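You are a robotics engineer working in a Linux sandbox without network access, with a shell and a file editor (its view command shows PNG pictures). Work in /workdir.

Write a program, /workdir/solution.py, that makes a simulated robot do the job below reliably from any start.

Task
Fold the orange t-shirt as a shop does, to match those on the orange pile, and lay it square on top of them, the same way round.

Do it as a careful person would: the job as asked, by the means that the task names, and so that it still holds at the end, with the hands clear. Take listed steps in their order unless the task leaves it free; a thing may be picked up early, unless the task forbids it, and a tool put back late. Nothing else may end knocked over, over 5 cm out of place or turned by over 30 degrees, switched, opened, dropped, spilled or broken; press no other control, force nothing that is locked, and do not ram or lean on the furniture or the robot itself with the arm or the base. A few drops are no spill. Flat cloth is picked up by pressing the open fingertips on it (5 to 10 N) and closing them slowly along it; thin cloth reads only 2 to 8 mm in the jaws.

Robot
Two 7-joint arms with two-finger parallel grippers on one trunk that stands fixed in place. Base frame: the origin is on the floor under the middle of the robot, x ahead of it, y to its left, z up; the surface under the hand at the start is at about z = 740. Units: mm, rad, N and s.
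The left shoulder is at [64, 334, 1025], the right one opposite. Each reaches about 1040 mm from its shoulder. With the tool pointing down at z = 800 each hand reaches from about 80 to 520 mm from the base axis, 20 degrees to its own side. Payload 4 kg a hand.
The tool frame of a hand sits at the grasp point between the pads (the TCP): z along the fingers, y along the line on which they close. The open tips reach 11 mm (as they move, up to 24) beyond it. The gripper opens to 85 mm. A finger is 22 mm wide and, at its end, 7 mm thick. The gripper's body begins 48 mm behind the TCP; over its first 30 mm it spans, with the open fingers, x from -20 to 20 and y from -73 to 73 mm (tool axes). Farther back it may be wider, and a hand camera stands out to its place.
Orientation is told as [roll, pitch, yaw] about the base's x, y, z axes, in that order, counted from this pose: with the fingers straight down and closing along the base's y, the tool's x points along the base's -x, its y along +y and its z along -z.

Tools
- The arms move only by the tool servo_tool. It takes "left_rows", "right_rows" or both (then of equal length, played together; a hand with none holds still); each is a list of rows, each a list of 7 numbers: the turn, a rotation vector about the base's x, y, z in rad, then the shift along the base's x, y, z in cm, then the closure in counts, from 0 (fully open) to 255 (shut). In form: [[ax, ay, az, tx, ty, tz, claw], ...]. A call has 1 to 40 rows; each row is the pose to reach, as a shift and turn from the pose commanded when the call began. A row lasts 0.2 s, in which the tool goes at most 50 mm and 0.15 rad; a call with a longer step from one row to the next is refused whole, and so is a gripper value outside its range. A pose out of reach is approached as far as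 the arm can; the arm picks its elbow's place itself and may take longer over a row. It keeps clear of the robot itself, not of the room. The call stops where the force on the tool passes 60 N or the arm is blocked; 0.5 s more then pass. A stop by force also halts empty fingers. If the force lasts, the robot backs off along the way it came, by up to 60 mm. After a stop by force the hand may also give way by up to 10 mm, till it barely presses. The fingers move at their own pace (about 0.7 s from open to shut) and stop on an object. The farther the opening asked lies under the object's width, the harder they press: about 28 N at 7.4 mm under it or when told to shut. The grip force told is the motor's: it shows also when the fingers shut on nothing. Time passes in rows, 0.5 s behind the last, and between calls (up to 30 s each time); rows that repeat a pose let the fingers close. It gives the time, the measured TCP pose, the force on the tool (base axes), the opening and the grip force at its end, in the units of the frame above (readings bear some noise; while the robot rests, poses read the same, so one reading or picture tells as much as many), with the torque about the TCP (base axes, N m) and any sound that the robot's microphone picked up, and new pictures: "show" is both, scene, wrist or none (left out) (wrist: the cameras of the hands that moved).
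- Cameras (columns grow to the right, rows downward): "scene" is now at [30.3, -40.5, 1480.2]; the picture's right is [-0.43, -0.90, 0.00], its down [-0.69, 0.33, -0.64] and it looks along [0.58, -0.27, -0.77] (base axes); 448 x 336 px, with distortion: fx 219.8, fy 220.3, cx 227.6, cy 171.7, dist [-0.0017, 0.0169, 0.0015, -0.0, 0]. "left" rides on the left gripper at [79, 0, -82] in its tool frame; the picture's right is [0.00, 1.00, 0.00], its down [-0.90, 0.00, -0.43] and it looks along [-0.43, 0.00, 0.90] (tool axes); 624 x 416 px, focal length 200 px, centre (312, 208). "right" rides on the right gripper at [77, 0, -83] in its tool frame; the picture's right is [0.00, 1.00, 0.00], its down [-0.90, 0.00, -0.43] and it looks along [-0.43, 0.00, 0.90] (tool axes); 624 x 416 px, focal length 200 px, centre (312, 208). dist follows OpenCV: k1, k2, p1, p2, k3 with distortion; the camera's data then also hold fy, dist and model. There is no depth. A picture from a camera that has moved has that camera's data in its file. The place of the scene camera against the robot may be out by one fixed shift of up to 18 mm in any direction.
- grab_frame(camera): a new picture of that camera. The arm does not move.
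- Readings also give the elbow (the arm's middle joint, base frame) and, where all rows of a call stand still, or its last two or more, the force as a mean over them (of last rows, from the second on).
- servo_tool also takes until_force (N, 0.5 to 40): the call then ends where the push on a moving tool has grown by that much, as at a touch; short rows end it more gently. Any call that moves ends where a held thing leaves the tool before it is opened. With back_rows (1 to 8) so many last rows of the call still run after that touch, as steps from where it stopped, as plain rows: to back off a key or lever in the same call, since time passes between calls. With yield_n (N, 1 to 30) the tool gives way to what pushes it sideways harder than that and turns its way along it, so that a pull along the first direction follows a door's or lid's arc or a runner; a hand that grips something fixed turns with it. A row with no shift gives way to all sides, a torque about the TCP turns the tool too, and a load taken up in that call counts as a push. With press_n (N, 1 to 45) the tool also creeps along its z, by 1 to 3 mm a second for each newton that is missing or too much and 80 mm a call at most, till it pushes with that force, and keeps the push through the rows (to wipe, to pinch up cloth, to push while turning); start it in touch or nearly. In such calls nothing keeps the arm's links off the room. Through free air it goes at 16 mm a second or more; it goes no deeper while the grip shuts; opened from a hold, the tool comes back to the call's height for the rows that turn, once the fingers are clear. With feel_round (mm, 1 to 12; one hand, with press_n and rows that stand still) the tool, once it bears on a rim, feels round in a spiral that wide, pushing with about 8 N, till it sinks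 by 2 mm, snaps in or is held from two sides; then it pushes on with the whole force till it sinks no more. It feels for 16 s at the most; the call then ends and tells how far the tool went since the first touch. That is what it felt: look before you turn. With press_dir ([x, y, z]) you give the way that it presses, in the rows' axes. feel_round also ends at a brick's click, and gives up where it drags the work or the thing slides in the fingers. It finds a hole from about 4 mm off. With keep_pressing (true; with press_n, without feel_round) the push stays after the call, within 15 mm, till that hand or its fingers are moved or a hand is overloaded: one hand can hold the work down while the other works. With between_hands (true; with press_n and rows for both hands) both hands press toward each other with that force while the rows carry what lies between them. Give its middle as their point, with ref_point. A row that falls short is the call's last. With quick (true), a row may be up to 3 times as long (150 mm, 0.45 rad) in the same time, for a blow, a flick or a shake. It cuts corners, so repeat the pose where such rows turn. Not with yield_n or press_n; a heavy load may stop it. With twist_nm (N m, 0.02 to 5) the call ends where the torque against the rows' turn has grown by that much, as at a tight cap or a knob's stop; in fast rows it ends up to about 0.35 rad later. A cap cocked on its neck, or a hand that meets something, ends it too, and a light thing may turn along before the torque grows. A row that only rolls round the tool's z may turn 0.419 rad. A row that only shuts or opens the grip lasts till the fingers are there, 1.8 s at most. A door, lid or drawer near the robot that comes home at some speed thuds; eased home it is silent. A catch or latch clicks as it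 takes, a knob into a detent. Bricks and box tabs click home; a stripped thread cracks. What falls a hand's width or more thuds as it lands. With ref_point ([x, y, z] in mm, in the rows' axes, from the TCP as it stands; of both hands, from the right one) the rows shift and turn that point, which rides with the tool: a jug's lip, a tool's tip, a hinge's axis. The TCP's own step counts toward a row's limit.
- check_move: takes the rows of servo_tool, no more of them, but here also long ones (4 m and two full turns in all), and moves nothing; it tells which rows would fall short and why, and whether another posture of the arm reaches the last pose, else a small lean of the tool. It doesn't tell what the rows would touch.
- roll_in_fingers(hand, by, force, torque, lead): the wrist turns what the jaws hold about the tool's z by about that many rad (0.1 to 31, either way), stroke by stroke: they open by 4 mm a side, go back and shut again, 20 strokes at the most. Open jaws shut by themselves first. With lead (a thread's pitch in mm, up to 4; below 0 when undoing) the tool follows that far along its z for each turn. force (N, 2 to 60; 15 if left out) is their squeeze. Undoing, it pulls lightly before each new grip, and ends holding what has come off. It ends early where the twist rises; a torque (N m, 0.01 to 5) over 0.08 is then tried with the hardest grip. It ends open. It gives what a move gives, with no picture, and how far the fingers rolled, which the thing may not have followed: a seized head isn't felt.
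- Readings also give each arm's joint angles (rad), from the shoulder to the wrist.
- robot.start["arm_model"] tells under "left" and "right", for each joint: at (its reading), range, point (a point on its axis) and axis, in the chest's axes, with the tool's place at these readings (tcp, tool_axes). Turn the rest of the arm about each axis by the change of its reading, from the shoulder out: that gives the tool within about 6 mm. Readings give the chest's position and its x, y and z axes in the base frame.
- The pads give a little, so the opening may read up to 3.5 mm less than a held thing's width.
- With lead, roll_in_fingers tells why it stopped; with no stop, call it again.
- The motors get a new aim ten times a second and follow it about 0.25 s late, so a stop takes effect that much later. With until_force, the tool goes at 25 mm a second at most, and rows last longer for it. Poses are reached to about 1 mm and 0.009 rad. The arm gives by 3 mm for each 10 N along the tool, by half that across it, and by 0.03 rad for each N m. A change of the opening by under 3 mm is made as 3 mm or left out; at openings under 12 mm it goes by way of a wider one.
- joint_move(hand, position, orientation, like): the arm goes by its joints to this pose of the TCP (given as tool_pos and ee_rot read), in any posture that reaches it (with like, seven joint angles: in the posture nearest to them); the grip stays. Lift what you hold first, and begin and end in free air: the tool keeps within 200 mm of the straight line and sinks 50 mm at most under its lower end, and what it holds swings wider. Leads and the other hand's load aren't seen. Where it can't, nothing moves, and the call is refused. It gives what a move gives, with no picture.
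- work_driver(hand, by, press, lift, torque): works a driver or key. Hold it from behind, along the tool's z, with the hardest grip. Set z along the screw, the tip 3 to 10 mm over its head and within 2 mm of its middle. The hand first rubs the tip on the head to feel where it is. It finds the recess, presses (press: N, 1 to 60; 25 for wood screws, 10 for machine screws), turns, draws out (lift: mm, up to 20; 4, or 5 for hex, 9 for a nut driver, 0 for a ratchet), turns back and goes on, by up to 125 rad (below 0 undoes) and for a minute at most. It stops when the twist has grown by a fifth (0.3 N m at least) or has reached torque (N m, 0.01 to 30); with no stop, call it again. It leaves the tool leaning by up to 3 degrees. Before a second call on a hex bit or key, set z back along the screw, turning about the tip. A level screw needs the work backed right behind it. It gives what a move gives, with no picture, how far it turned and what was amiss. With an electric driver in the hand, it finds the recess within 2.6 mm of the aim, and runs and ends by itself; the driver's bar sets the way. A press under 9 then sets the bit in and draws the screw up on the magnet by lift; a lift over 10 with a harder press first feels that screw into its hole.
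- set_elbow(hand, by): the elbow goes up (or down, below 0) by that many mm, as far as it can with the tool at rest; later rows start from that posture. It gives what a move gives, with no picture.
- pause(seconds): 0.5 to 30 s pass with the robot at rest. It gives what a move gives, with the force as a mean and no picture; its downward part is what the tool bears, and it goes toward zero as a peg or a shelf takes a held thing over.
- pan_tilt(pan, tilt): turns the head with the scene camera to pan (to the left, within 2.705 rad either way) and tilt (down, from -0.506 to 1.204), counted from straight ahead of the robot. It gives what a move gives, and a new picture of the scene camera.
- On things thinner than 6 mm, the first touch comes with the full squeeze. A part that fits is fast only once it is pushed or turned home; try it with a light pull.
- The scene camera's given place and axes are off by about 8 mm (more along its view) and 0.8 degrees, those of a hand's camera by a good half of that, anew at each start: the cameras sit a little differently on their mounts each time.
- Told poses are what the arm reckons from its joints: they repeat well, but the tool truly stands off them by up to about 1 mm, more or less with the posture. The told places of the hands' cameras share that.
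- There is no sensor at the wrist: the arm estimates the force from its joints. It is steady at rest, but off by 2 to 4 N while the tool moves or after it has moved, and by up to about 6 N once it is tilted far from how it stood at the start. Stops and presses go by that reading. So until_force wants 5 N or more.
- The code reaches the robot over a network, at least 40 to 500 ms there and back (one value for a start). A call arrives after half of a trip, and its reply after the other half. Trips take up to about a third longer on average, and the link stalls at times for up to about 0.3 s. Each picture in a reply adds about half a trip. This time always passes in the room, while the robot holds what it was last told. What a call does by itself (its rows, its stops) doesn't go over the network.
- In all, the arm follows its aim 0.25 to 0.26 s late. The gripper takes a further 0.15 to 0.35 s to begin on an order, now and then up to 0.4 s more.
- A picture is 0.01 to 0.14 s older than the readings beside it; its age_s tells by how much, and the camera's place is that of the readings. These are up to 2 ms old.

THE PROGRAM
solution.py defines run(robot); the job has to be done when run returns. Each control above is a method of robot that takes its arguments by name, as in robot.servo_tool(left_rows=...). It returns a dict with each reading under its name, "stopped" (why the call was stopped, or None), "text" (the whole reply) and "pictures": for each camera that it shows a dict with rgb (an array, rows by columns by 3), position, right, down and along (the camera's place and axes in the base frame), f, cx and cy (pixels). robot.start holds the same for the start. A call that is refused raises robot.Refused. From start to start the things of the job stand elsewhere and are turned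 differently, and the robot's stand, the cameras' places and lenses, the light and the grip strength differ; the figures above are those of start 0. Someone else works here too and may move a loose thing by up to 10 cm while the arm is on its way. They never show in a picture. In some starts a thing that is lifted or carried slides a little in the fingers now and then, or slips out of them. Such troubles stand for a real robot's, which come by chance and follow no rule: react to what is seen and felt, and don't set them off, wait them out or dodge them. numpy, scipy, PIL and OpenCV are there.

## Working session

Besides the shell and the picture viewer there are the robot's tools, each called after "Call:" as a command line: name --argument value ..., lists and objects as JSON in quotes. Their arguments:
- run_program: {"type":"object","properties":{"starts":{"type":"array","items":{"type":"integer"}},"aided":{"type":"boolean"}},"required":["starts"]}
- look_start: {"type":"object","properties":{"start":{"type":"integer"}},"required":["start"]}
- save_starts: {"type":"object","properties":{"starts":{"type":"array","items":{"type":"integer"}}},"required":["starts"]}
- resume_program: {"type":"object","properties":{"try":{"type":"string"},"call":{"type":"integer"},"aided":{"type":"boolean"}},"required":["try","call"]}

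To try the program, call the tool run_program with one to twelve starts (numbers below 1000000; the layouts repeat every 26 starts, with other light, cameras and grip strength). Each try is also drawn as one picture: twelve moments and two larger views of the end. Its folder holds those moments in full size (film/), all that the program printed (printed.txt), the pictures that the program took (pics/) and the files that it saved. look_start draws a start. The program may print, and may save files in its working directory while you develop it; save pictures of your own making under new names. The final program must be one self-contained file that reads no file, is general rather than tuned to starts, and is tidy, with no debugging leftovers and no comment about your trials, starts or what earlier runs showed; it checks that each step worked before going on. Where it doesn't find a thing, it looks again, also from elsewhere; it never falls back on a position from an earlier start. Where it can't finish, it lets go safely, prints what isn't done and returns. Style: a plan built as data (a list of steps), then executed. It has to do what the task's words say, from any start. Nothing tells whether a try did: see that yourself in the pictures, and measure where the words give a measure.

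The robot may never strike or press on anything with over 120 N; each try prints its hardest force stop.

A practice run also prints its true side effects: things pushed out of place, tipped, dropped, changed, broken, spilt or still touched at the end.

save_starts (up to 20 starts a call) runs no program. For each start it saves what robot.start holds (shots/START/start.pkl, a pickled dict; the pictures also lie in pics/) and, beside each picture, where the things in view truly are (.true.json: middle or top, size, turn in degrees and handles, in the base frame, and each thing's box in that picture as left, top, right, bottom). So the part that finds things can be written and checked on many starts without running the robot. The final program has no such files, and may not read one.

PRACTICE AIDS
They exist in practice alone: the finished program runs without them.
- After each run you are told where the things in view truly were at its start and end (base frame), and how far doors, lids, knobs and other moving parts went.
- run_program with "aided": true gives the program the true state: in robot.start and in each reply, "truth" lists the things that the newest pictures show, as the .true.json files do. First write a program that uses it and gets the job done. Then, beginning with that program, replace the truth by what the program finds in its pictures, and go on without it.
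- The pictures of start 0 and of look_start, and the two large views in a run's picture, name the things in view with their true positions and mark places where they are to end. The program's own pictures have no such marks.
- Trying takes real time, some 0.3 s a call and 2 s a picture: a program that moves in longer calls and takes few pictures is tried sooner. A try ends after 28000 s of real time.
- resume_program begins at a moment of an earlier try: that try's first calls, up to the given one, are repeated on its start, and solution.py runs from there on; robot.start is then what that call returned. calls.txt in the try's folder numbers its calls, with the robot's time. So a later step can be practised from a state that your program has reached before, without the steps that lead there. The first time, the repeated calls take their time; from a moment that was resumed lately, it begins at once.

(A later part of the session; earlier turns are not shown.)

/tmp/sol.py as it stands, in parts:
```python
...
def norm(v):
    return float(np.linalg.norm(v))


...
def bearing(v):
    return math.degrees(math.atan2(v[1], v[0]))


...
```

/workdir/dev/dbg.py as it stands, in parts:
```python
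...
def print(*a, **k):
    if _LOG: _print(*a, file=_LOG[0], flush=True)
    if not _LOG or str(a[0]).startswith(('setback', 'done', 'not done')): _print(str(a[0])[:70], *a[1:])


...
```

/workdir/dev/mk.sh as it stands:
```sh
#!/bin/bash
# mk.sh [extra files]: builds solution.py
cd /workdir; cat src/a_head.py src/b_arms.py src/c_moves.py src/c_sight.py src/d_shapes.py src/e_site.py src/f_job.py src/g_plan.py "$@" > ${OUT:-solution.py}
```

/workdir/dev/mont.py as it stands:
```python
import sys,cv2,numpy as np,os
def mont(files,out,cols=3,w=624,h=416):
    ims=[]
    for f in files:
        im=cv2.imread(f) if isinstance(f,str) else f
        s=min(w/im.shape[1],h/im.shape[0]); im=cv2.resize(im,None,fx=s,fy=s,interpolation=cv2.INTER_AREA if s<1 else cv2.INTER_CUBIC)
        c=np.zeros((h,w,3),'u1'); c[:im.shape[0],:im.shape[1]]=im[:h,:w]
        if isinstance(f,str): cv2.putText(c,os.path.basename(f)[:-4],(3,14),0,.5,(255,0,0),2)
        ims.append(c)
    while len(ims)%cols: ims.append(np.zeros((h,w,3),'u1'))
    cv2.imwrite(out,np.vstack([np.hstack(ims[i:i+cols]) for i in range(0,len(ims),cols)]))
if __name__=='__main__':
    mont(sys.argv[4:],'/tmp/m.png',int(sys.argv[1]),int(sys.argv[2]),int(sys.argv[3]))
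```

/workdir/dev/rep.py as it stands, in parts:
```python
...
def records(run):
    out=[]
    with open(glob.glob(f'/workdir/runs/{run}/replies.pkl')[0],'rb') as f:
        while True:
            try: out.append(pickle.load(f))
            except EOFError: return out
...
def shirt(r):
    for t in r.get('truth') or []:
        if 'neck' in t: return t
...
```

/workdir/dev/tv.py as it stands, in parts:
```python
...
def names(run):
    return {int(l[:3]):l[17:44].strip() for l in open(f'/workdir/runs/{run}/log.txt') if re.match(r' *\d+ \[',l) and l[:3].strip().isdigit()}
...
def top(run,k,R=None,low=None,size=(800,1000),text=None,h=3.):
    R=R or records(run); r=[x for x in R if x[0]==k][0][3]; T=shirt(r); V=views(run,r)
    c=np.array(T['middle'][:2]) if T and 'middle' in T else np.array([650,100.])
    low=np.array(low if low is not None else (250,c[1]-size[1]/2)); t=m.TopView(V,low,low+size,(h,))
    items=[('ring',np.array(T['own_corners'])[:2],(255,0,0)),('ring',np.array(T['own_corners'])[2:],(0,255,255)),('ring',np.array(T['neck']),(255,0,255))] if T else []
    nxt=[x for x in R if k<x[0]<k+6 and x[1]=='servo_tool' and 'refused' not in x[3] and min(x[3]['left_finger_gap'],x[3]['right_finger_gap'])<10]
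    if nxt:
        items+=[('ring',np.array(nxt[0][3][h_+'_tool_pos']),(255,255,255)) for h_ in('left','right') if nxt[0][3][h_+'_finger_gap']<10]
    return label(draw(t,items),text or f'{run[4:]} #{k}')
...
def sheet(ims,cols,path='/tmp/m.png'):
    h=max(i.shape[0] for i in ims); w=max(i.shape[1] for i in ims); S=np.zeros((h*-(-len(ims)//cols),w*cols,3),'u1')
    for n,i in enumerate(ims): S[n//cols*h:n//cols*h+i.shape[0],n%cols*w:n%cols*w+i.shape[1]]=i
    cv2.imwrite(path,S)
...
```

View /workdir/runs/027_start6/film.png

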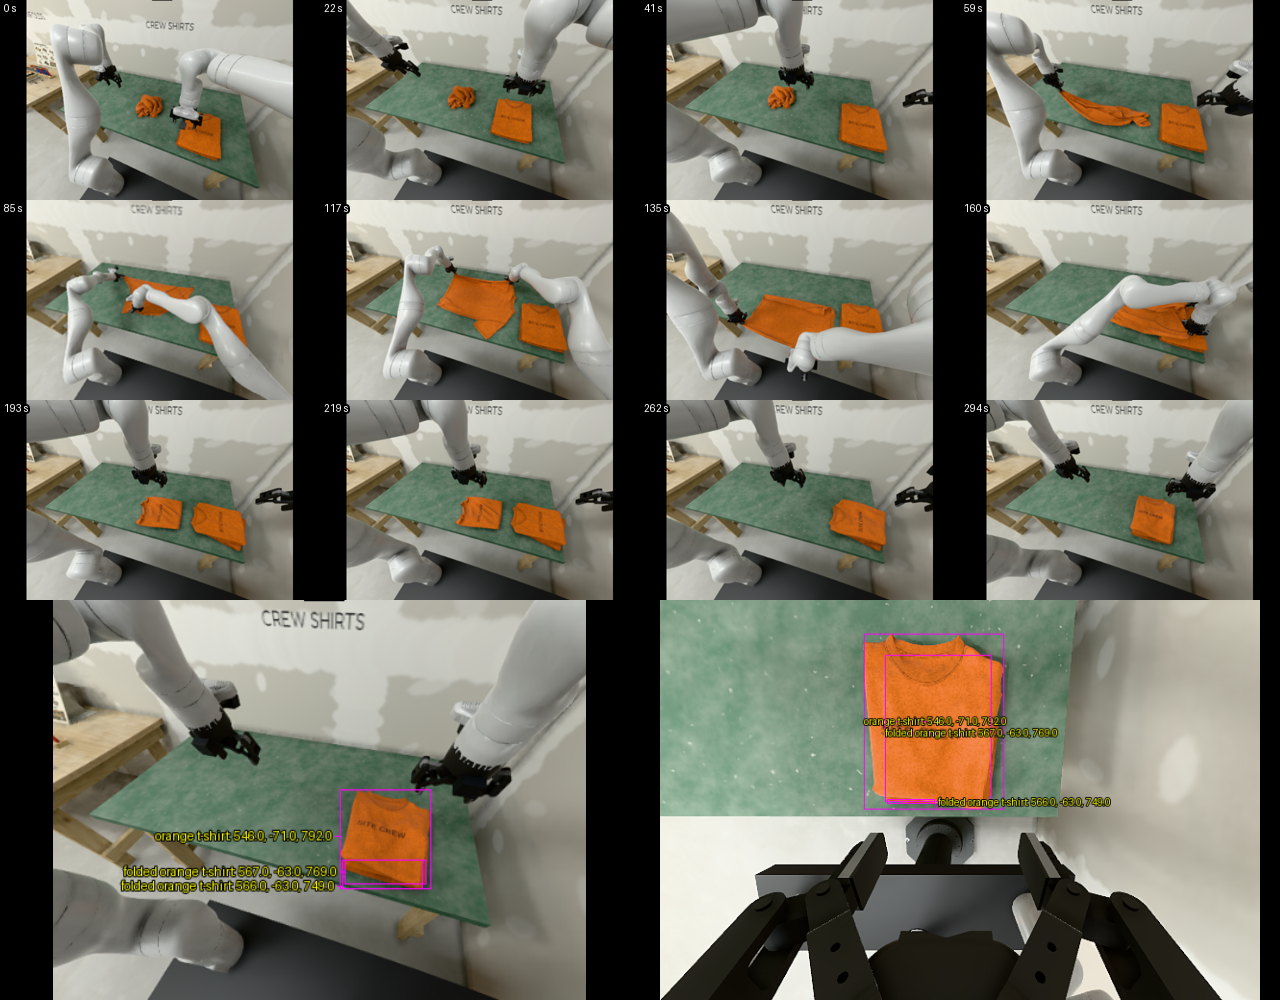

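```bash
cd /workdir; cat > /tmp/stage.py <<'E'
import sys; sys.path.insert(0,'/workdir/dev')
from tv import *
def stages(run):
    N=names(run); L=open(f'/workdir/runs/{run}/log.txt').read().split('\n')
    out={}; step=None
    for l in L:
        g=re.match(r'== step (\d+)',l)
        if g: step=int(g.group(1))
        g=re.match(r' *(\d+) \[',l)
        if g and l.endswith('pic'):
            k=int(g.group(1)); n=N[k]
            if n in('finish_flap/look','fold_length/look') or (step==7 and 'look' in n and 'let_go' not in n): out.setdefault(step,[]).append(k)
    return out
if __name__=='__main__':
    ims=[]
    for run in sys.argv[1:]:
        R=records(run); S=stages(run); print(run,S)
        for st in (3,4,5,7):
            if st not in S: ims.append(np.zeros((10,10,3),'u1')); continue
            k=S[st][-1] if st<7 else S[st][0]
            T=shirt([x for x in R if x[0]==k][0][3]); c=np.array(T['centre'][:2]) if T else np.array([550,200])
            sz=np.array((700,900.)); ims.append(top(run,k,R,low=c-sz/2,size=sz,h={3:5,4:10,5:20,7:50}[st]))
    sheet(ims,4)
E
cp /tmp/stage.py dev/stage.py; python dev/stage.py 027_start6 027_start21 027_start12 027_start0 027_start20
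```

```text
027_start6 {3: [36], 4: [42], 5: [49], 7: [79]}
027_start21 {3: [30, 46], 4: [53], 5: [58], 7: [77]}
027_start12 {3: [43], 4: [49], 5: [55], 7: [75]}
027_start0 {3: [30], 4: [37], 5: [42], 7: [98]}
027_start20 {3: [41], 4: [47], 5: [53], 7: [74]}
```

View /tmp/m.png

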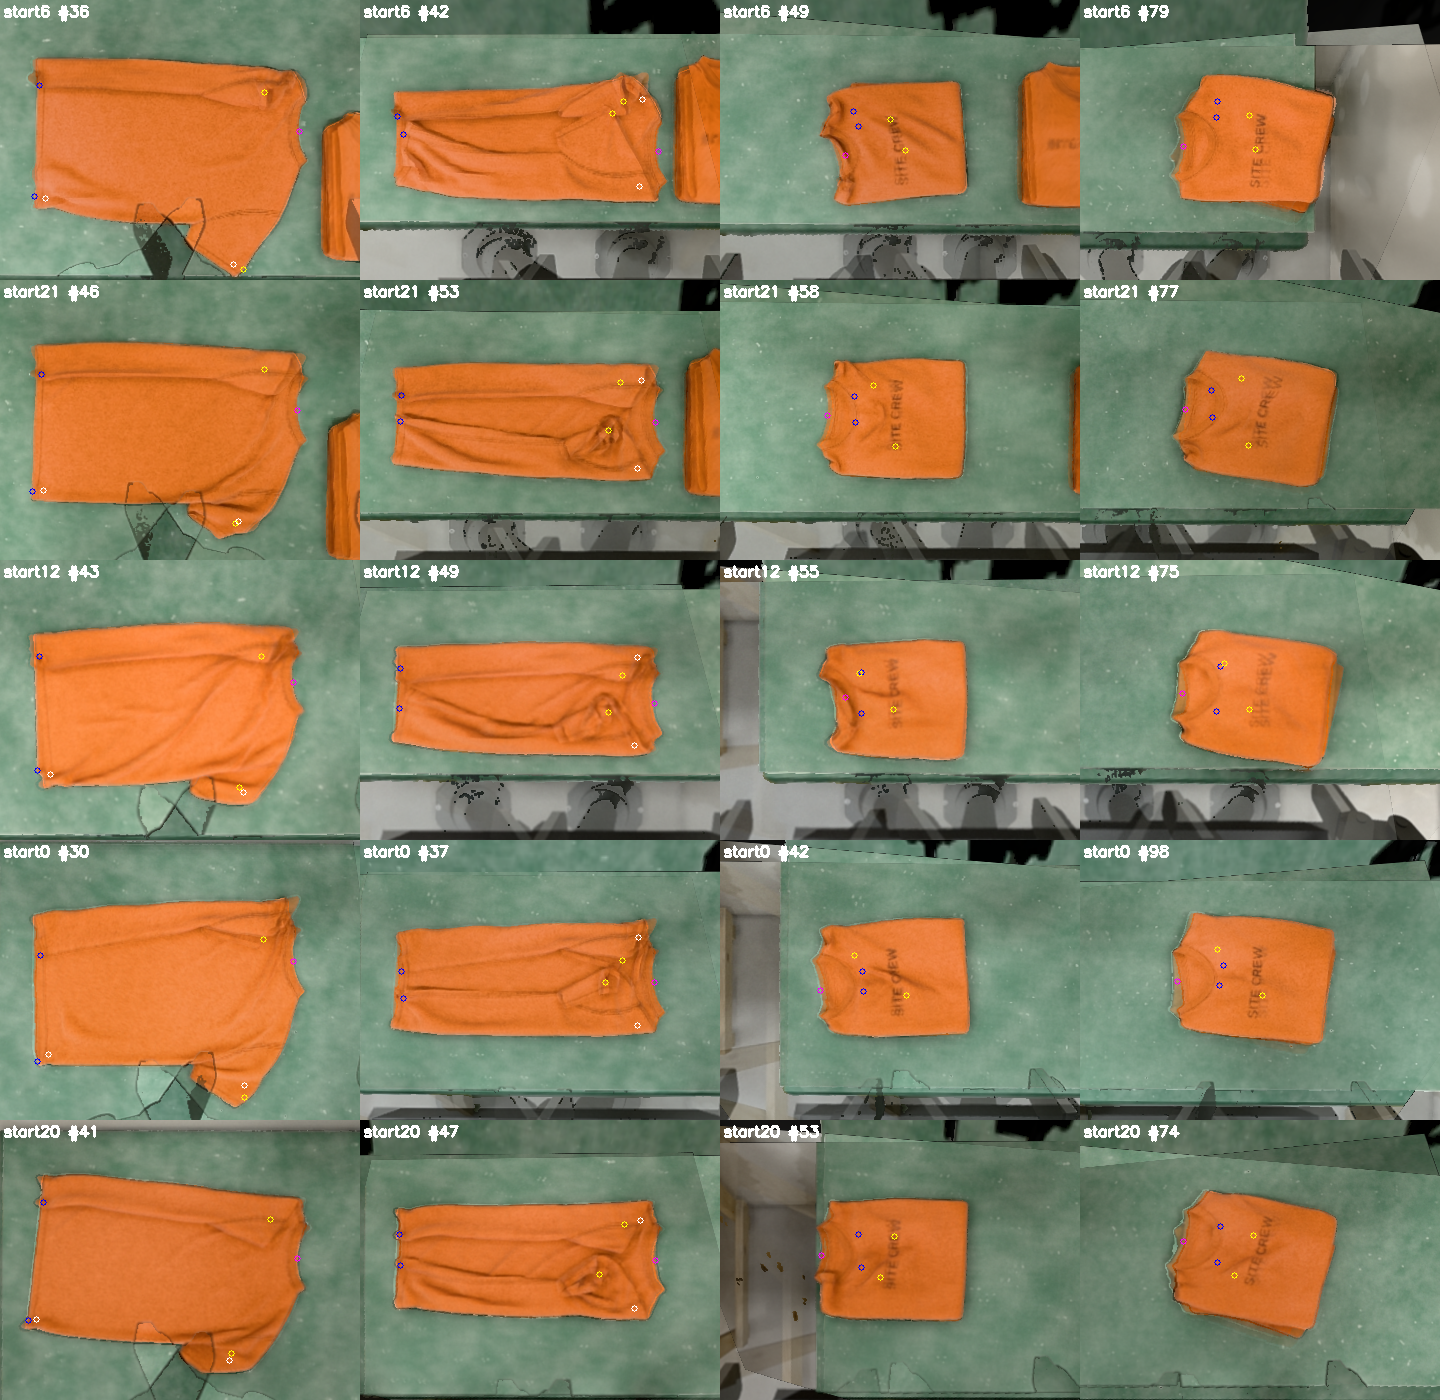

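```bash
cd /workdir; python dev/stage.py 027_start13 027_start17 027_start8 027_start19 027_start7
```

```text
027_start13 {3: [31], 4: [37], 5: [42], 7: [59]}
027_start17 {3: [46], 4: [52], 5: [58]}
027_start8 {3: [35], 4: [41], 5: [52], 7: [70]}
027_start19 {3: [46], 4: [53], 5: [58], 7: [76]}
027_start7 {3: [24, 35], 4: [41], 5: [46]}
```

View /tmp/m.png

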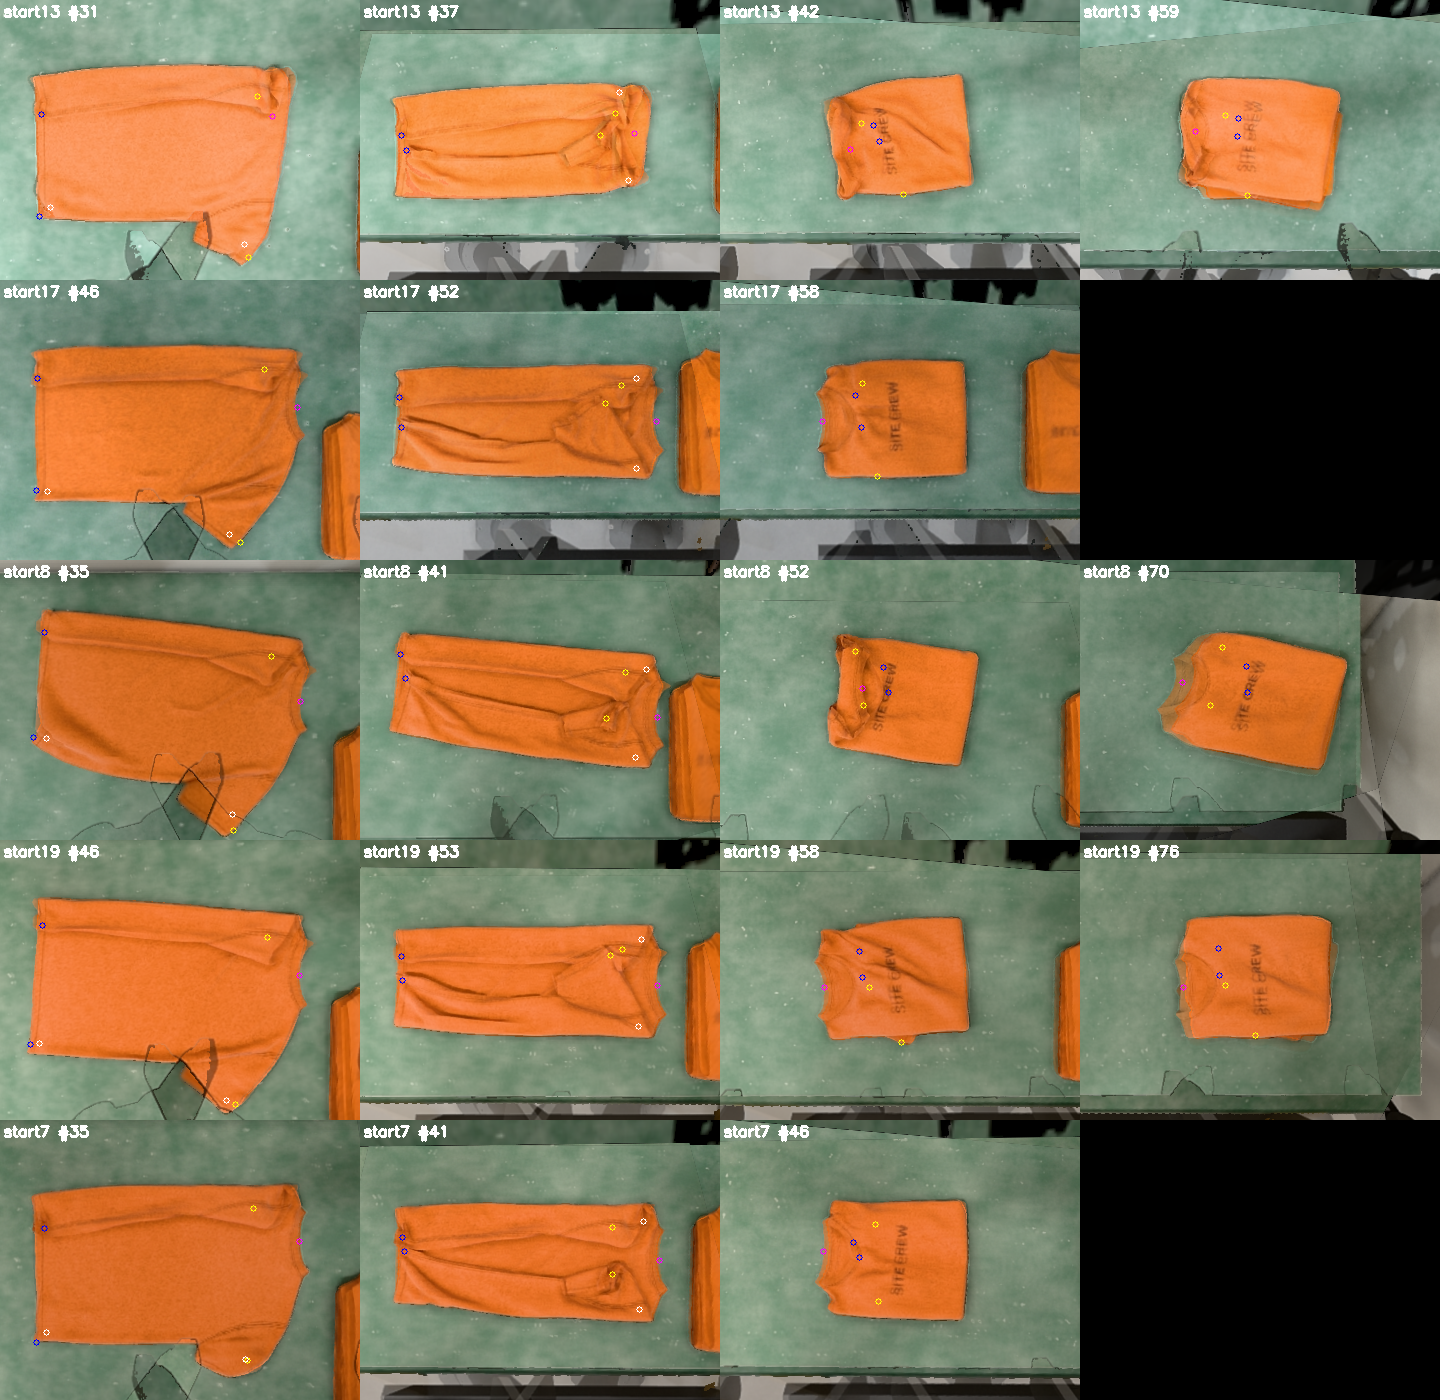

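```bash
cd /workdir; cat > dev/piles.py <<'E'
import sys; sys.path.insert(0,'/workdir/dev')
from tv import *
for run in sys.argv[1:]:
    R=records(run); N=names(run); last=None; print(run)
    for i,(k,name,kw,r) in enumerate(R):
        P=[t for t in r.get('truth') or [] if t.get('name','').startswith('folded')]
        if len(P)<2 or not r.get('pictures'): continue
        P.sort(key=lambda t:t['middle'][2])
        s=[(round(t['middle'][0]),round(t['middle'][1]),round(t['middle'][2]),round(t.get('turn',t.get('turn_deg',0)))) for t in P]
        if last is None: print(P[0])
        if last is None or np.abs(np.array(s)-last).max()>2:
            q=[x for x in R[max(i-3,0):i] if 'slide_pile' in N.get(x[0],'')]
            h=''
            if q:
                x=q[-1]; rr=x[3]; hs=[h for h in m.HANDS if h+'_rows' in x[2]]
                pos=[np.array(rr[h+'_tool_pos']) for h in hs]
                h=' '.join(f"{h[0]}{np.round(p).astype(int).tolist()} rot{np.round(np.degrees(rr[h+'_ee_rot'])).astype(int).tolist()}" for h,p in zip(hs,pos))
                if len(pos)==2: h+=' d%.0f a%.0f'%(np.linalg.norm((pos[0]-pos[1])[:2]),m.bearing(pos[0]-pos[1])-90)
            print('  ',k,N.get(k,'')[:16],s,h)
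        last=np.array(s)
E
python dev/piles.py 027_start{0,6,7,12,20,21} | cut -c1-220
```

```text
027_start0Traceback (most recent call last):
  File "/workdir/dev/piles.py", line 8, in <module>
    P.sort(key=lambda t:t['middle'][2])
    ~~~~~~^^^^^^^^^^^^^^^^^^^^^^^^^^^^^
  File "/workdir/dev/piles.py", line 8, in <lambda>
    P.sort(key=lambda t:t['middle'][2])
                        ~^^^^^^^^^^
KeyError: 'middle'
```

```bash
cd /workdir; python - <<'E'
import sys; sys.path.insert(0,'/workdir/dev')
from rep import *
R=records('027_start0')
r=[x for x in R if x[3].get('truth')][-1][3]
for t in r['truth']: print(t)
E
```

```text
{'name': 'orange t-shirt', 'centre': [453.0, -749.0, 790.0], 'corners': [[613.0, -918.0, 757.0], [653.0, -639.0, 785.0], [309.0, -588.0, 784.0], [274.0, -870.0, 792.0]], 'top_z': 813.0, 'own_corners': [[554.0, -738.0, 794.0], [543.0, -786.0, 785.0], [557.0, -827.0, 783.0], [447.0, -708.0, 788.0]], 'lies_open': 0.31, 'neck': [657.0, -749.0, 773.0]}
{'name': 'folded orange t-shirt', 'centre': [463.0, -748.0, 769.0], 'size': [286.0, 372.0, 20.0], 'yaw': -91.0, 'tilt': 0, 'foot_top_z': [760.0, 779.0]}
{'name': 'folded orange t-shirt', 'centre': [467.0, -651.0, 749.0], 'size': [286.0, 372.0, 20.0], 'yaw': -97.0, 'tilt': 0, 'foot_top_z': [736.0, 762.0]}
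```

```bash
cd /workdir; sed -i "s/t\['middle'\]/t['centre']/g; s/round(t.get('turn',t.get('turn_deg',0)))/round(t['yaw']+90)/; /if last is None: print/d" dev/piles.py; sed -i "s/'middle' in T/'centre' in T/; s/T\['middle'\]/T['centre']/" dev/tv.py; python dev/piles.py 027_start{0,6,7,12,20,21,8,13,17,19} | cut -c1-220
```

```text
027_start0
   4 survey/look [(472, -758, 749, -1), (466, -762, 769, 1)] 
   49 look_at_pile/loo [(472, -237, 749, 0), (470, -239, 769, 1)] r[443, -392, 758] rot[0, -12, 89]
   56 look_at_pile/loo [(528, -239, 749, 75), (535, -237, 769, 87)] l[381, -192, 764] rot[8, 8, -177] r[696, -179, 764] rot[-8, 16, -178] d315 a-268
   105 look_at_pile/loo [(466, -233, 749, 4), (467, -240, 769, 6)] l[522, -76, 759] rot[0, 12, 90] r[518, -392, 757] rot[0, -12, 90] d316 a-1
   112 look_at_pile/loo [(467, -651, 749, -7), (463, -748, 769, -1)] r[468, -597, 766] rot[0, -12, -90]
027_start6
   0  [(572, -58, 749, -1), (566, -63, 769, 1)] 
   11 look_at_pile/loo [(575, -262, 749, -1), (569, -266, 769, 2)] l[542, -108, 758] rot[0, -12, -90]
   57 look_at_pile/loo [(566, -238, 749, 73), (569, -236, 769, 88)] l[413, -193, 764] rot[8, 10, -176] r[730, -175, 766] rot[-8, 18, -178] d317 a-267
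   87 look_at_pile/loo [(565, -232, 749, 3), (566, -237, 769, 5)] l[618, -75, 759] rot[0, 12, 90] r[616, -390, 757] rot[0, -12, 90] d316 a-0
   93 look_at_pile/loo [(566, -63, 749, 0), (567, -63, 769, 2)] r[542, -218, 758] rot[0, -12, 90]
027_start7
   0  [(472, -458, 749, -1), (466, -462, 769, 1)] 
   54 look_at_pile/loo [(468, -263, 749, 1), (466, -265, 769, 2)] r[442, -419, 759] rot[0, -12, 90]
   60 look_at_pile/loo [(501, -274, 749, 74), (505, -271, 769, 84)] l[354, -211, 761] rot[6, 2, 180] r[668, -215, 765] rot[-8, 12, 179] d314 a89
   102 look_at_pile/loo [(465, -269, 749, 3), (466, -276, 769, 6)] l[518, -113, 758] rot[0, 12, 90] r[516, -428, 758] rot[0, -12, 90] d315 a-0
   108 look_at_pile/loo [(472, -458, 749, 0), (472, -458, 769, 2)] r[442, -306, 759] rot[0, -12, -90]
027_start12
   0  [(572, -708, 749, -1), (566, -712, 769, 1)] 
   63 look_at_pile/loo [(571, -240, 749, 1), (570, -242, 769, 2)] r[542, -396, 759] rot[0, -12, 91]
   70 look_at_pile/loo [(526, -231, 749, 77), (519, -229, 769, 85)] l[367, -188, 762] rot[6, 6, -180] r[681, -190, 766] rot[-8, 14, 179] d314 a90
   75 look_at_pile/loo [(526, -239, 749, 76), (520, -237, 769, 84)] 
   83 look_at_pile/loo [(547, -222, 749, 5), (550, -229, 769, 7)] l[617, -63, 759] rot[0, 12, 91] r[617, -380, 758] rot[0, -12, 91] d317 a0
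   90 look_at_pile/loo [(572, -673, 749, 6), (573, -706, 769, 7)] r[544, -550, 767] rot[1, -12, -89]
027_start20
   4 survey/look [(422, -908, 749, -1), (416, -912, 769, 1)] 
   62 look_at_pile/loo [(427, -288, 749, 0), (424, -287, 769, 2)] r[393, -443, 758] rot[0, -12, 90]
   69 look_at_pile/loo [(499, -303, 749, 70), (517, -297, 769, 85)] l[366, -236, 764] rot[8, 4, 180] r[680, -239, 765] rot[-8, 14, 179] d314 a89
027_start21
   0  [(522, -408, 749, -1), (516, -412, 769, 1)] 
   66 look_at_pile/loo [(519, -253, 749, 1), (516, -255, 769, 2)] r[493, -410, 758] rot[0, -12, 90]
   72 look_at_pile/loo [(522, -250, 749, 78), (520, -252, 769, 86)] l[369, -203, 762] rot[6, 6, -180] r[683, -205, 765] rot[-8, 14, 179] d314 a90
   77 look_at_pile/loo [(522, -250, 749, 78), (520, -255, 769, 85)] 
   84 look_at_pile/loo [(512, -243, 749, 3), (507, -249, 769, 5)] l[568, -87, 759] rot[0, 12, 91] r[567, -402, 758] rot[0, -12, 90] d315 a-0
   90 look_at_pile/loo [(515, -410, 749, 0), (508, -412, 769, 2)] l[491, -257, 759] rot[0, -12, -90]
027_start8
   0  [(422, -108, 749, -1), (416, -112, 769, 1)] 
   11 look_at_pile/loo [(425, -313, 749, -1), (419, -317, 769, 2)] r[396, -159, 758] rot[0, -12, -90]
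   59 look_at_pile/loo [(422, -189, 749, 0), (419, -191, 769, 2)] r[420, -347, 758] rot[0, -14, 90]
   65 look_at_pile/loo [(483, -194, 749, 78), (482, -196, 769, 80)] l[338, -114, 756] rot[-1, 12, 171] r[648, -166, 760] rot[-4, -4, 171] d314 a81
   77 look_at_pile/loo [(408, -184, 749, 3), (406, -189, 769, 4)] l[474, -26, 757] rot[-1, 12, 90] r[471, -342, 760] rot[0, -12, 90] d315 a-1
   82 look_at_pile/loo [(409, -117, 749, 1), (408, -115, 769, 2)] r[419, -270, 764] rot[2, -16, 90]
027_start13
   0  [(522, -508, 749, -1), (516, -513, 769, 1)] 
   49 look_at_pile/loo [(519, -197, 749, 0), (516, -199, 769, 2)] r[494, -353, 758] rot[0, -12, 90]
   55 look_at_pile/loo [(568, -197, 749, 77), (572, -198, 769, 90)] l[414, -161, 765] rot[8, 12, -173] r[730, -132, 766] rot[-8, 18, -176] d317 a-265
   66 look_at_pile/loo [(514, -192, 749, 3), (511, -199, 769, 6)] l[571, -36, 758] rot[0, 12, 90] r[569, -351, 757] rot[0, -12, 90] d315 a-0
   72 look_at_pile/loo [(514, -509, 749, -1), (508, -510, 769, 2)] r[494, -355, 758] rot[0, -12, -90]
027_start17
   0  [(522, -8, 749, -1), (516, -13, 769, 1)] 
   11 look_at_pile/loo [(523, -205, 749, -1), (517, -208, 769, 2)] l[496, -50, 758] rot[0, -12, -90]
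   66 look_at_pile/loo [(528, -173, 749, 82), (520, -176, 769, 87)] l[366, -122, 760] rot[2, 12, -180] r[680, -121, 764] rot[-8, 10, 180] d314 a-270
   76 look_at_pile/loo [(528, -174, 749, 82), (519, -181, 769, 87)] 
   82 look_at_pile/loo [(488, -151, 749, 4), (483, -160, 769, 6)] l[572, 6, 758] rot[0, 12, 90] r[568, -309, 757] rot[0, -12, 90] d315 a-1
   89 look_at_pile/loo [(493, -197, 749, 6), (488, -207, 769, 8)] l[451, -53, 759] rot[1, -12, -84]
   105 look_at_pile/loo [(497, -12, 749, 0), (491, -14, 769, 1)] r[494, -166, 759] rot[0, -12, 90]
027_start19
   0  [(472, -358, 749, -1), (466, -362, 769, 1)] 
   65 look_at_pile/loo [(468, -244, 749, 1), (465, -246, 769, 2)] r[444, -400, 758] rot[0, -12, 90]
   71 look_at_pile/loo [(557, -255, 749, 77), (565, -253, 769, 89)] l[410, -202, 764] rot[8, 8, -175] r[725, -183, 765] rot[-8, 18, -177] d316 a-266
   76 look_at_pile/loo [(556, -257, 749, 76), (565, -263, 769, 88)] 
   83 look_at_pile/loo [(460, -248, 749, 4), (449, -257, 769, 4)] l[518, -91, 759] rot[0, 12, 91] r[517, -408, 758] rot[0, -12, 90] d316 a-0
   89 look_at_pile/loo [(465, -361, 749, -1), (452, -362, 769, 0)] l[441, -206, 758] rot[0, -12, -89]
```

```bash
cd /workdir; python - <<'E'
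import sys; sys.path.insert(0,'/workdir/dev')
from tv import *
for run,ks in (('027_start0',range(107,113)),('027_start12',range(86,91))):
    R=records(run)
    for k,name,kw,r in R:
        if k in ks:
            print(k,name,np.round(r['right_tool_pos']),np.round(np.degrees(r['right_ee_rot'])),np.round(r['right_force']),np.round(np.degrees(r['right_joint angles'])),np.round(r['right_elbow']),r['stopped'])
            if k==ks[-2]: print(np.round(kw['right_rows'],2)[::3]); print(r['text'][:600])
E
sed -n '/== step 7/,$p' runs/027_start17/log.txt | grep -v ' T \[' | cut -c1-220 | head -24; grep -B6 -A3 -i blocked runs/027_start8/log.txt | grep -v ' T \['| cut -c1-250 | head -30
```

```text
107 servo_tool [463. -59. 843.] [ -0. -12. -89.] [2. 1. 0.] [ 21.  46. -33.  86.  35.  67.  26.] [ 344. -227. 1318.] None
108 set_elbow [464. -59. 843.] [  0. -12. -89.] [-1.  0.  1.] [ 34.  42. -10.  87.  18.  61.  39.] [ 296. -178. 1338.] None
109 servo_tool [464. -60. 818.] [  0. -12. -89.] [ 1. -0.  0.] [34. 44. -9. 88. 19. 58. 38.] [ 305. -171. 1328.] None
110 servo_tool [463. -59. 758.] [ -0. -12. -89.] [ 2. -2.  1.] [35. 50. -8. 89. 20. 51. 36.] [ 327. -151. 1296.] None
111 servo_tool [ 468. -597.  766.] [  0. -12. -90.] [ 2. 10. 13.] [-33.  43.  -9. 104.  32.  32.  89.] [ 300. -491. 1331.] None
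[[ 0.000e+00  0.000e+00  0.000e+00  1.000e-02 -1.100e+00  0.000e+00
   0.000e+00]
 [ 0.000e+00  0.000e+00 -0.000e+00  5.000e-02 -7.160e+00  0.000e+00
   0.000e+00]
 [ 0.000e+00  0.000e+00 -1.000e-02  8.000e-02 -1.461e+01  0.000e+00
   0.000e+00]
 [ 0.000e+00  0.000e+00 -1.000e-02  1.100e-01 -2.205e+01  0.000e+00
   0.000e+00]
 [ 0.000e+00  0.000e+00 -1.000e-02  1.400e-01 -2.950e+01  0.000e+00
   0.000e+00]
 [ 0.000e+00  0.000e+00 -1.000e-02  1.700e-01 -3.695e+01  0.000e+00
   0.000e+00]
 [ 0.000e+00  0.000e+00 -2.000e-02  2.000e-01 -4.439e+01  0.000e+00
   0.000e+00]
 [ 0.000e+00  0.000e+00 -2.000e-02  2.300e-01 -5.184e+01  0.000e+00
   0.000e+00]]
time: 348.5
left_tool_pos: [416.6, 334.4, 1150.2]
left_ee_rot: [0.005, 0.272, -3.14]
left_force: [0.9, 0.0, -1.7]
left_wrist_torque: [-0.24, 0.12, -0.05]
left_finger_gap: 85.0
left_gripper_force: 0.0
left_joint angles: [0.126, -0.101, 0.131, 1.656, 0.007, 1.314, 0.005]
left_elbow: [18.9, 341.2, 1443.2]
right_tool_pos: [468.5, -597.4, 765.7]
right_ee_rot: [0.003, -0.202, -1.576]
right_force: [2.0, 10.0, 13.1]
right_wrist_torque: [0.05, 0.37, -0.03]
right_finger_gap: 87.8
right_gripper_force: 0.0
right_joint angles: [-0.572, 0.759, -0.155, 1.815, 0.567, 0.552, 1.548]
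right_elbow: [300.1, -491.1,
112 servo_tool [ 377. -800. 1150.] [   0.   16. -180.] [ 2. -1. -0.] [-65.  31.  -2.  48. -13.  94.  61.] [ 148. -528. 1386.] None
86 set_elbow [517. -56. 843.] [  0. -12. -86.] [-1.  2. -0.] [ 31.  46. -10.  77.  19.  65.  46.] [ 322. -177. 1317.] None
87 servo_tool [517. -56. 818.] [  0. -12. -86.] [-0.  0. -0.] [ 32.  48. -10.  79.  19.  62.  45.] [ 330. -171. 1306.] None
88 servo_tool [516. -56. 759.] [  0. -12. -86.] [-1.  0.  0.] [32. 54. -8. 81. 21. 55. 43.] [ 349. -155. 1276.] None
89 servo_tool [ 544. -550.  767.] [  1. -12. -89.] [-2. 10. 14.] [-24.  47.  -8.  94.  28.  38.  87.] [ 340. -458. 1312.] None
[[ 0.000e+00  0.000e+00  0.000e+00  8.000e-02 -1.100e+00  0.000e+00
   0.000e+00]
 [ 0.000e+00  0.000e+00 -1.000e-02  3.900e-01 -7.220e+00  0.000e+00
   0.000e+00]
 [ 0.000e+00  0.000e+00 -2.000e-02  7.300e-01 -1.476e+01  0.000e+00
   0.000e+00]
 [ 0.000e+00  0.000e+00 -3.000e-02  1.060e+00 -2.230e+01  0.000e+00
   0.000e+00]
 [ 0.000e+00  0.000e+00 -4.000e-02  1.400e+00 -2.984e+01  0.000e+00
   0.000e+00]
 [ 0.000e+00  0.000e+00 -5.000e-02  1.740e+00 -3.738e+01  0.000e+00
   0.000e+00]
 [ 0.000e+00  0.000e+00 -6.000e-02  2.080e+00 -4.491e+01  0.000e+00
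   0.000e+00]
 [-0.000e+00  0.000e+00 -7.000e-02  2.310e+00 -4.994e+01  0.000e+00
   0.000e+00]]
time: 301.4
left_tool_pos: [416.7, 341.0, 1150.7]
left_ee_rot: [0.003, 0.283, -3.14]
left_force: [1.5, 0.6, 2.1]
left_wrist_torque: [-0.06, 0.22, 0.15]
left_finger_gap: 85.2
left_gripper_force: 0.0
left_joint angles: [-0.176, -0.101, -0.112, 1.656, -0.031, 1.304, 0.066]
left_elbow: [16.9, 328.1, 1443.0]
right_tool_pos: [544.1, -550.5, 767.0]
right_ee_rot: [0.017, -0.204, -1.55]
right_force: [-1.6, 10.4, 14.4]
right_wrist_torque: [-0.15, -0.26, 0.07]
right_finger_gap: 88.0
right_gripper_force: 2.7
right_joint angles: [-0.412, 0.822, -0.147, 1.644, 0.496, 0.656, 1.518]
right_elbow: [339.9, -458.
90 servo_tool [ 540. -531.  892.] [  0. -12. -89.] [-1.  1. -0.] [-24.  35. -13.  90.  23.  55.  91.] [ 278. -434. 1369.] stopped in row 3 (right hand): the held thing left the tool; the commanded pose is now the measured one
== step 7 draw the shirt onto the pile after call 67
 68 [2413|241.1] stack/pinch                 l[637, 94, 841] F2 g52.0 r[413, 92, 842] F0 g52.0  
 69 [2482|244.7] stack/pinch                 l[636, 121, 788] F2 g4.0 r[403, 116, 790] F2 g6.0  
 70 [2602|249.9] _run_code/stack             l[618, -300, 834] F2 g4.0 r[396, -301, 837] F3 g5.2 STOP stopped in row 18 (right hand): the arm was blocked (upper arm on something outside); the  
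setback: stopped in row 18 (right hand): the arm was blocked (upper arm on something outside); the commanded pose is now the measured one
 71 [2634|251.8] _run_code/let_go            l[619, -301, 833] F1 g39.6 r[396, -301, 836] F2 g40.4  
 72 [2664|256.5] let_go/look                 l[536, 598, 1150] F1 g85.2 r[536, 37, 1150] F1 g85.2  pic
setback: the shirt is not in sight
== step 1 make room on the table after call 72
 73 [2668|258.8] make_room/look              l[536, 628, 1150] F1 g85.2 r[537, 67, 1150] F1 g85.2  pic
== step 2 lay the shirt out face down after call 73
      . fit (Fr(520,-144,90.1) 0.457) 
      . find_pile True Fr(520,-144,90.1)
setback: the shirt is not in sight
 74 [2670|260.6] _run_code/let_go            l[536, 628, 1150] F1 g85.2 r[537, 68, 1150] F2 g85.2  
 75 [2673|261.7] let_go/look                 l[536, 628, 1150] F1 g85.2 r[537, 68, 1150] F2 g85.2  pic
setback: the pile is still in the way
== step 1 make room on the table after call 75
 76 [2678|264.7] look_at_pile/look           l[376, 276, 1150] F1 g85.2 r[376, -204, 1150] F1 g85.2  pic
      . fit (Fr(515,-151,87.5) 0.584) 
      . find_pile True Fr(515,-151,87.5)
 77 [2683|268.6] carry_pile/slide_pile       l[339, -93, 844] F2 g85.2 r[693, -111, 846] F1 g85.2  
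 78 [2685|270.3] slide_pile/settle          set_elbow r[693, -111, 846] F2 g85.2  
 79 [2687|272.0] carry_pile/slide_pile       l[339, -93, 819] F1 g85.2 r[693, -109, 821] F2 g85.2  
      . border [-136, -143] 
      . straight (Fr(575,506,-96.6) [261, 289]) 
      . border [-3, -6] 
== step 5 fold the collar half over after call 41
 42 [1735|156.6] fold_length/pinch           l[389, -114, 840] F3 g55.9 r[631, -133, 838] F1 g56.4  
 43 [1819|160.5] fold_length/pinch           l[393, -86, 789] F1 g2.9 r[612, -112, 786] F2 g3.6  
 44 [1872|162.9] _run_code/fold_length       l[374, -231, 865] F1 g2.4 r[592, -264, 852] F5 g3.6 STOP stopped in row 7 (right hand): the arm was blocked (upper arm on something outside); the c pic
setback: stopped in row 7 (right hand): the arm was blocked (upper arm on something outside); the commanded pose is now the measured one
 45 [1917|165.1] _run_code/let_go            l[376, -230, 863] F1 g40.3 r[592, -264, 851] F2 g40.3  
 46 [1950|168.9] let_go/look                 l[539, 491, 1149] F3 g85.2 r[536, -73, 1150] F1 g85.2  pic
```

```bash
cd /workdir; python - <<'E'
import sys; sys.path.insert(0,'/workdir/dev')
from tv import *
for run,ks in (('027_start17',range(66,72)),('027_start8',range(41,52)),('027_start6',range(76,80)),('027_start21',range(73,78))):
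    R=records(run); print(run)
    for k,name,kw,r in R:
        if k in ks:
            print(k,name[:5],*[f"{h[0]}{np.round(r[h+'_tool_pos']).astype(int).tolist()} rot{np.round(np.degrees(r[h+'_ee_rot'])).astype(int).tolist()} e{np.round(r[h+'_elbow']).astype(int).tolist()}" for h in m.HANDS],np.round(np.degrees(r['right_joint angles'])).astype(int).tolist(),bool(r['stopped']))
E
```

```text
027_start17
66 servo l[376, 249, 1150] rot[0, 20, -180] e[92, 507, 1405] r[378, -232, 1151] rot[-8, 16, 179] e[-17, -323, 1438] [-9, -10, -17, 99, -9, 75, -6] False
67 set_e l[376, 249, 1150] rot[0, 20, -180] e[12, 428, 1431] r[378, -232, 1151] rot[-8, 16, 179] e[-17, -323, 1438] [-9, -10, -17, 98, -9, 75, -6] False
68 servo l[637, 94, 841] rot[0, 0, -179] e[345, 133, 1263] r[413, 92, 842] rot[-1, 12, -157] e[290, -173, 1340] [36, 42, -28, 93, 37, 44, -59] False
69 servo l[636, 121, 788] rot[0, 0, -179] e[361, 141, 1250] r[403, 116, 790] rot[0, 12, -157] e[297, -132, 1310] [41, 48, -25, 92, 41, 39, -65] False
70 servo l[618, -300, 834] rot[26, 15, -176] e[298, 21, 1183] r[396, -301, 837] rot[-13, 14, -158] e[200, -521, 1373] [-52, 35, -54, 130, 25, 23, 6] True
71 servo l[619, -301, 833] rot[26, 15, -176] e[298, 20, 1182] r[396, -301, 836] rot[-13, 14, -158] e[201, -521, 1372] [-52, 35, -54, 130, 25, 23, 6] False
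027_start8
41 servo l[428, 489, 1151] rot[0, 16, 180] e[67, 338, 1445] r[427, -72, 1150] rot[0, 16, 180] e[109, -282, 1440] [49, 9, 8, 79, 9, 80, -42] False
42 servo l[389, -114, 840] rot[0, 12, 169] e[255, 132, 1340] r[631, -133, 838] rot[0, 0, -138] e[381, -261, 1288] [13, 51, -13, 67, 11, 63, 16] False
43 servo l[393, -86, 789] rot[0, 12, 169] e[266, 123, 1328] r[612, -112, 786] rot[0, 0, -138] e[388, -244, 1274] [16, 54, -12, 72, 12, 55, 13] False
44 servo l[374, -231, 865] rot[1, 2, 169] e[273, 60, 1267] r[592, -264, 852] rot[-25, 45, -147] e[277, -635, 1216] [-53, 64, -59, 102, -1, 26, 63] True
45 servo l[376, -230, 863] rot[0, 2, 169] e[274, 59, 1264] r[592, -264, 851] rot[-25, 45, -147] e[278, -634, 1217] [-53, 63, -59, 102, 0, 27, 63] False
46 servo l[539, 491, 1149] rot[-1, 16, -180] e[158, 380, 1431] r[536, -73, 1150] rot[-9, 24, 178] e[153, -299, 1434] [22, 14, -13, 78, 11, 64, -36] False
47 servo l[370, -223, 878] rot[-1, 16, 145] e[272, 106, 1310] r[611, -265, 878] rot[0, 4, -162] e[330, -343, 1348] [-2, 40, -14, 82, 10, 55, 5] False
48 set_e l[371, -224, 878] rot[-1, 16, 145] e[225, 88, 1327] r[611, -264, 878] rot[0, 4, -162] e[330, -343, 1348] [-2, 40, -14, 82, 10, 55, 4] False
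49 servo l[386, -200, 826] rot[-1, 16, 145] e[239, 84, 1316] r[601, -237, 826] rot[0, 4, -162] e[348, -325, 1331] [2, 43, -12, 87, 10, 47, 1] False
50 servo l[381, -215, 882] rot[1, 11, 146] e[249, 97, 1320] r[603, -260, 883] rot[-13, 13, -164] e[308, -412, 1355] [-17, 39, -25, 90, -1, 45, 17] False
51 servo l[474, 387, 789] rot[-1, 0, 145] e[300, 406, 1362] r[687, 338, 785] rot[-35, 34, -173] e[388, -83, 1116] [38, 78, -19, 37, 3, 21, -19] False
027_start6
76 servo l[661, 39, 841] rot[0, 4, 162] e[371, 168, 1258] r[436, 22, 840] rot[0, 16, -176] e[282, -198, 1357] [32, 38, -27, 102, 47, 41, -84] False
77 servo l[668, 63, 787] rot[0, 4, 162] e[389, 176, 1237] r[434, 48, 788] rot[0, 16, -176] e[295, -153, 1325] [38, 45, -22, 100, 50, 37, -89] False
78 servo l[665, -374, 811] rot[53, 29, 176] e[414, 111, 1088] r[440, -380, 815] rot[-8, 1, -176] e[245, -534, 1343] [-46, 41, -48, 115, 34, 41, -17] False
79 servo l[412, 184, 1151] rot[8, 16, -179] e[37, 350, 1444] r[412, -297, 1150] rot[0, 16, -180] e[24, -208, 1426] [-77, -17, -60, 94, -19, 78, 18] False
027_start21
73 servo l[637, 13, 840] rot[0, 4, -180] e[326, 90, 1246] r[403, 14, 841] rot[0, 16, -180] e[207, -158, 1379] [51, 33, -3, 107, 28, 33, -76] False
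74 set_e l[637, 13, 840] rot[0, 4, -180] e[339, 119, 1258] r[403, 13, 842] rot[0, 16, -180] e[207, -158, 1380] [51, 33, -3, 108, 28, 33, -76] False
75 servo l[636, 39, 788] rot[0, 4, -180] e[353, 126, 1248] r[403, 39, 789] rot[0, 16, -180] e[220, -110, 1346] [55, 40, 0, 105, 29, 28, -80] False
76 servo l[604, -401, 812] rot[36, 30, -170] e[248, -28, 1140] r[378, -399, 809] rot[-42, 22, 171] e[69, -685, 1251] [-87, 58, -51, 128, -8, 24, 56] False
77 servo l[376, 170, 1150] rot[0, 20, 180] e[52, 397, 1440] r[376, -313, 1149] rot[-17, 24, 177] e[-63, -395, 1422] [-145, 20, -142, 106, -6, 66, 5] False
```

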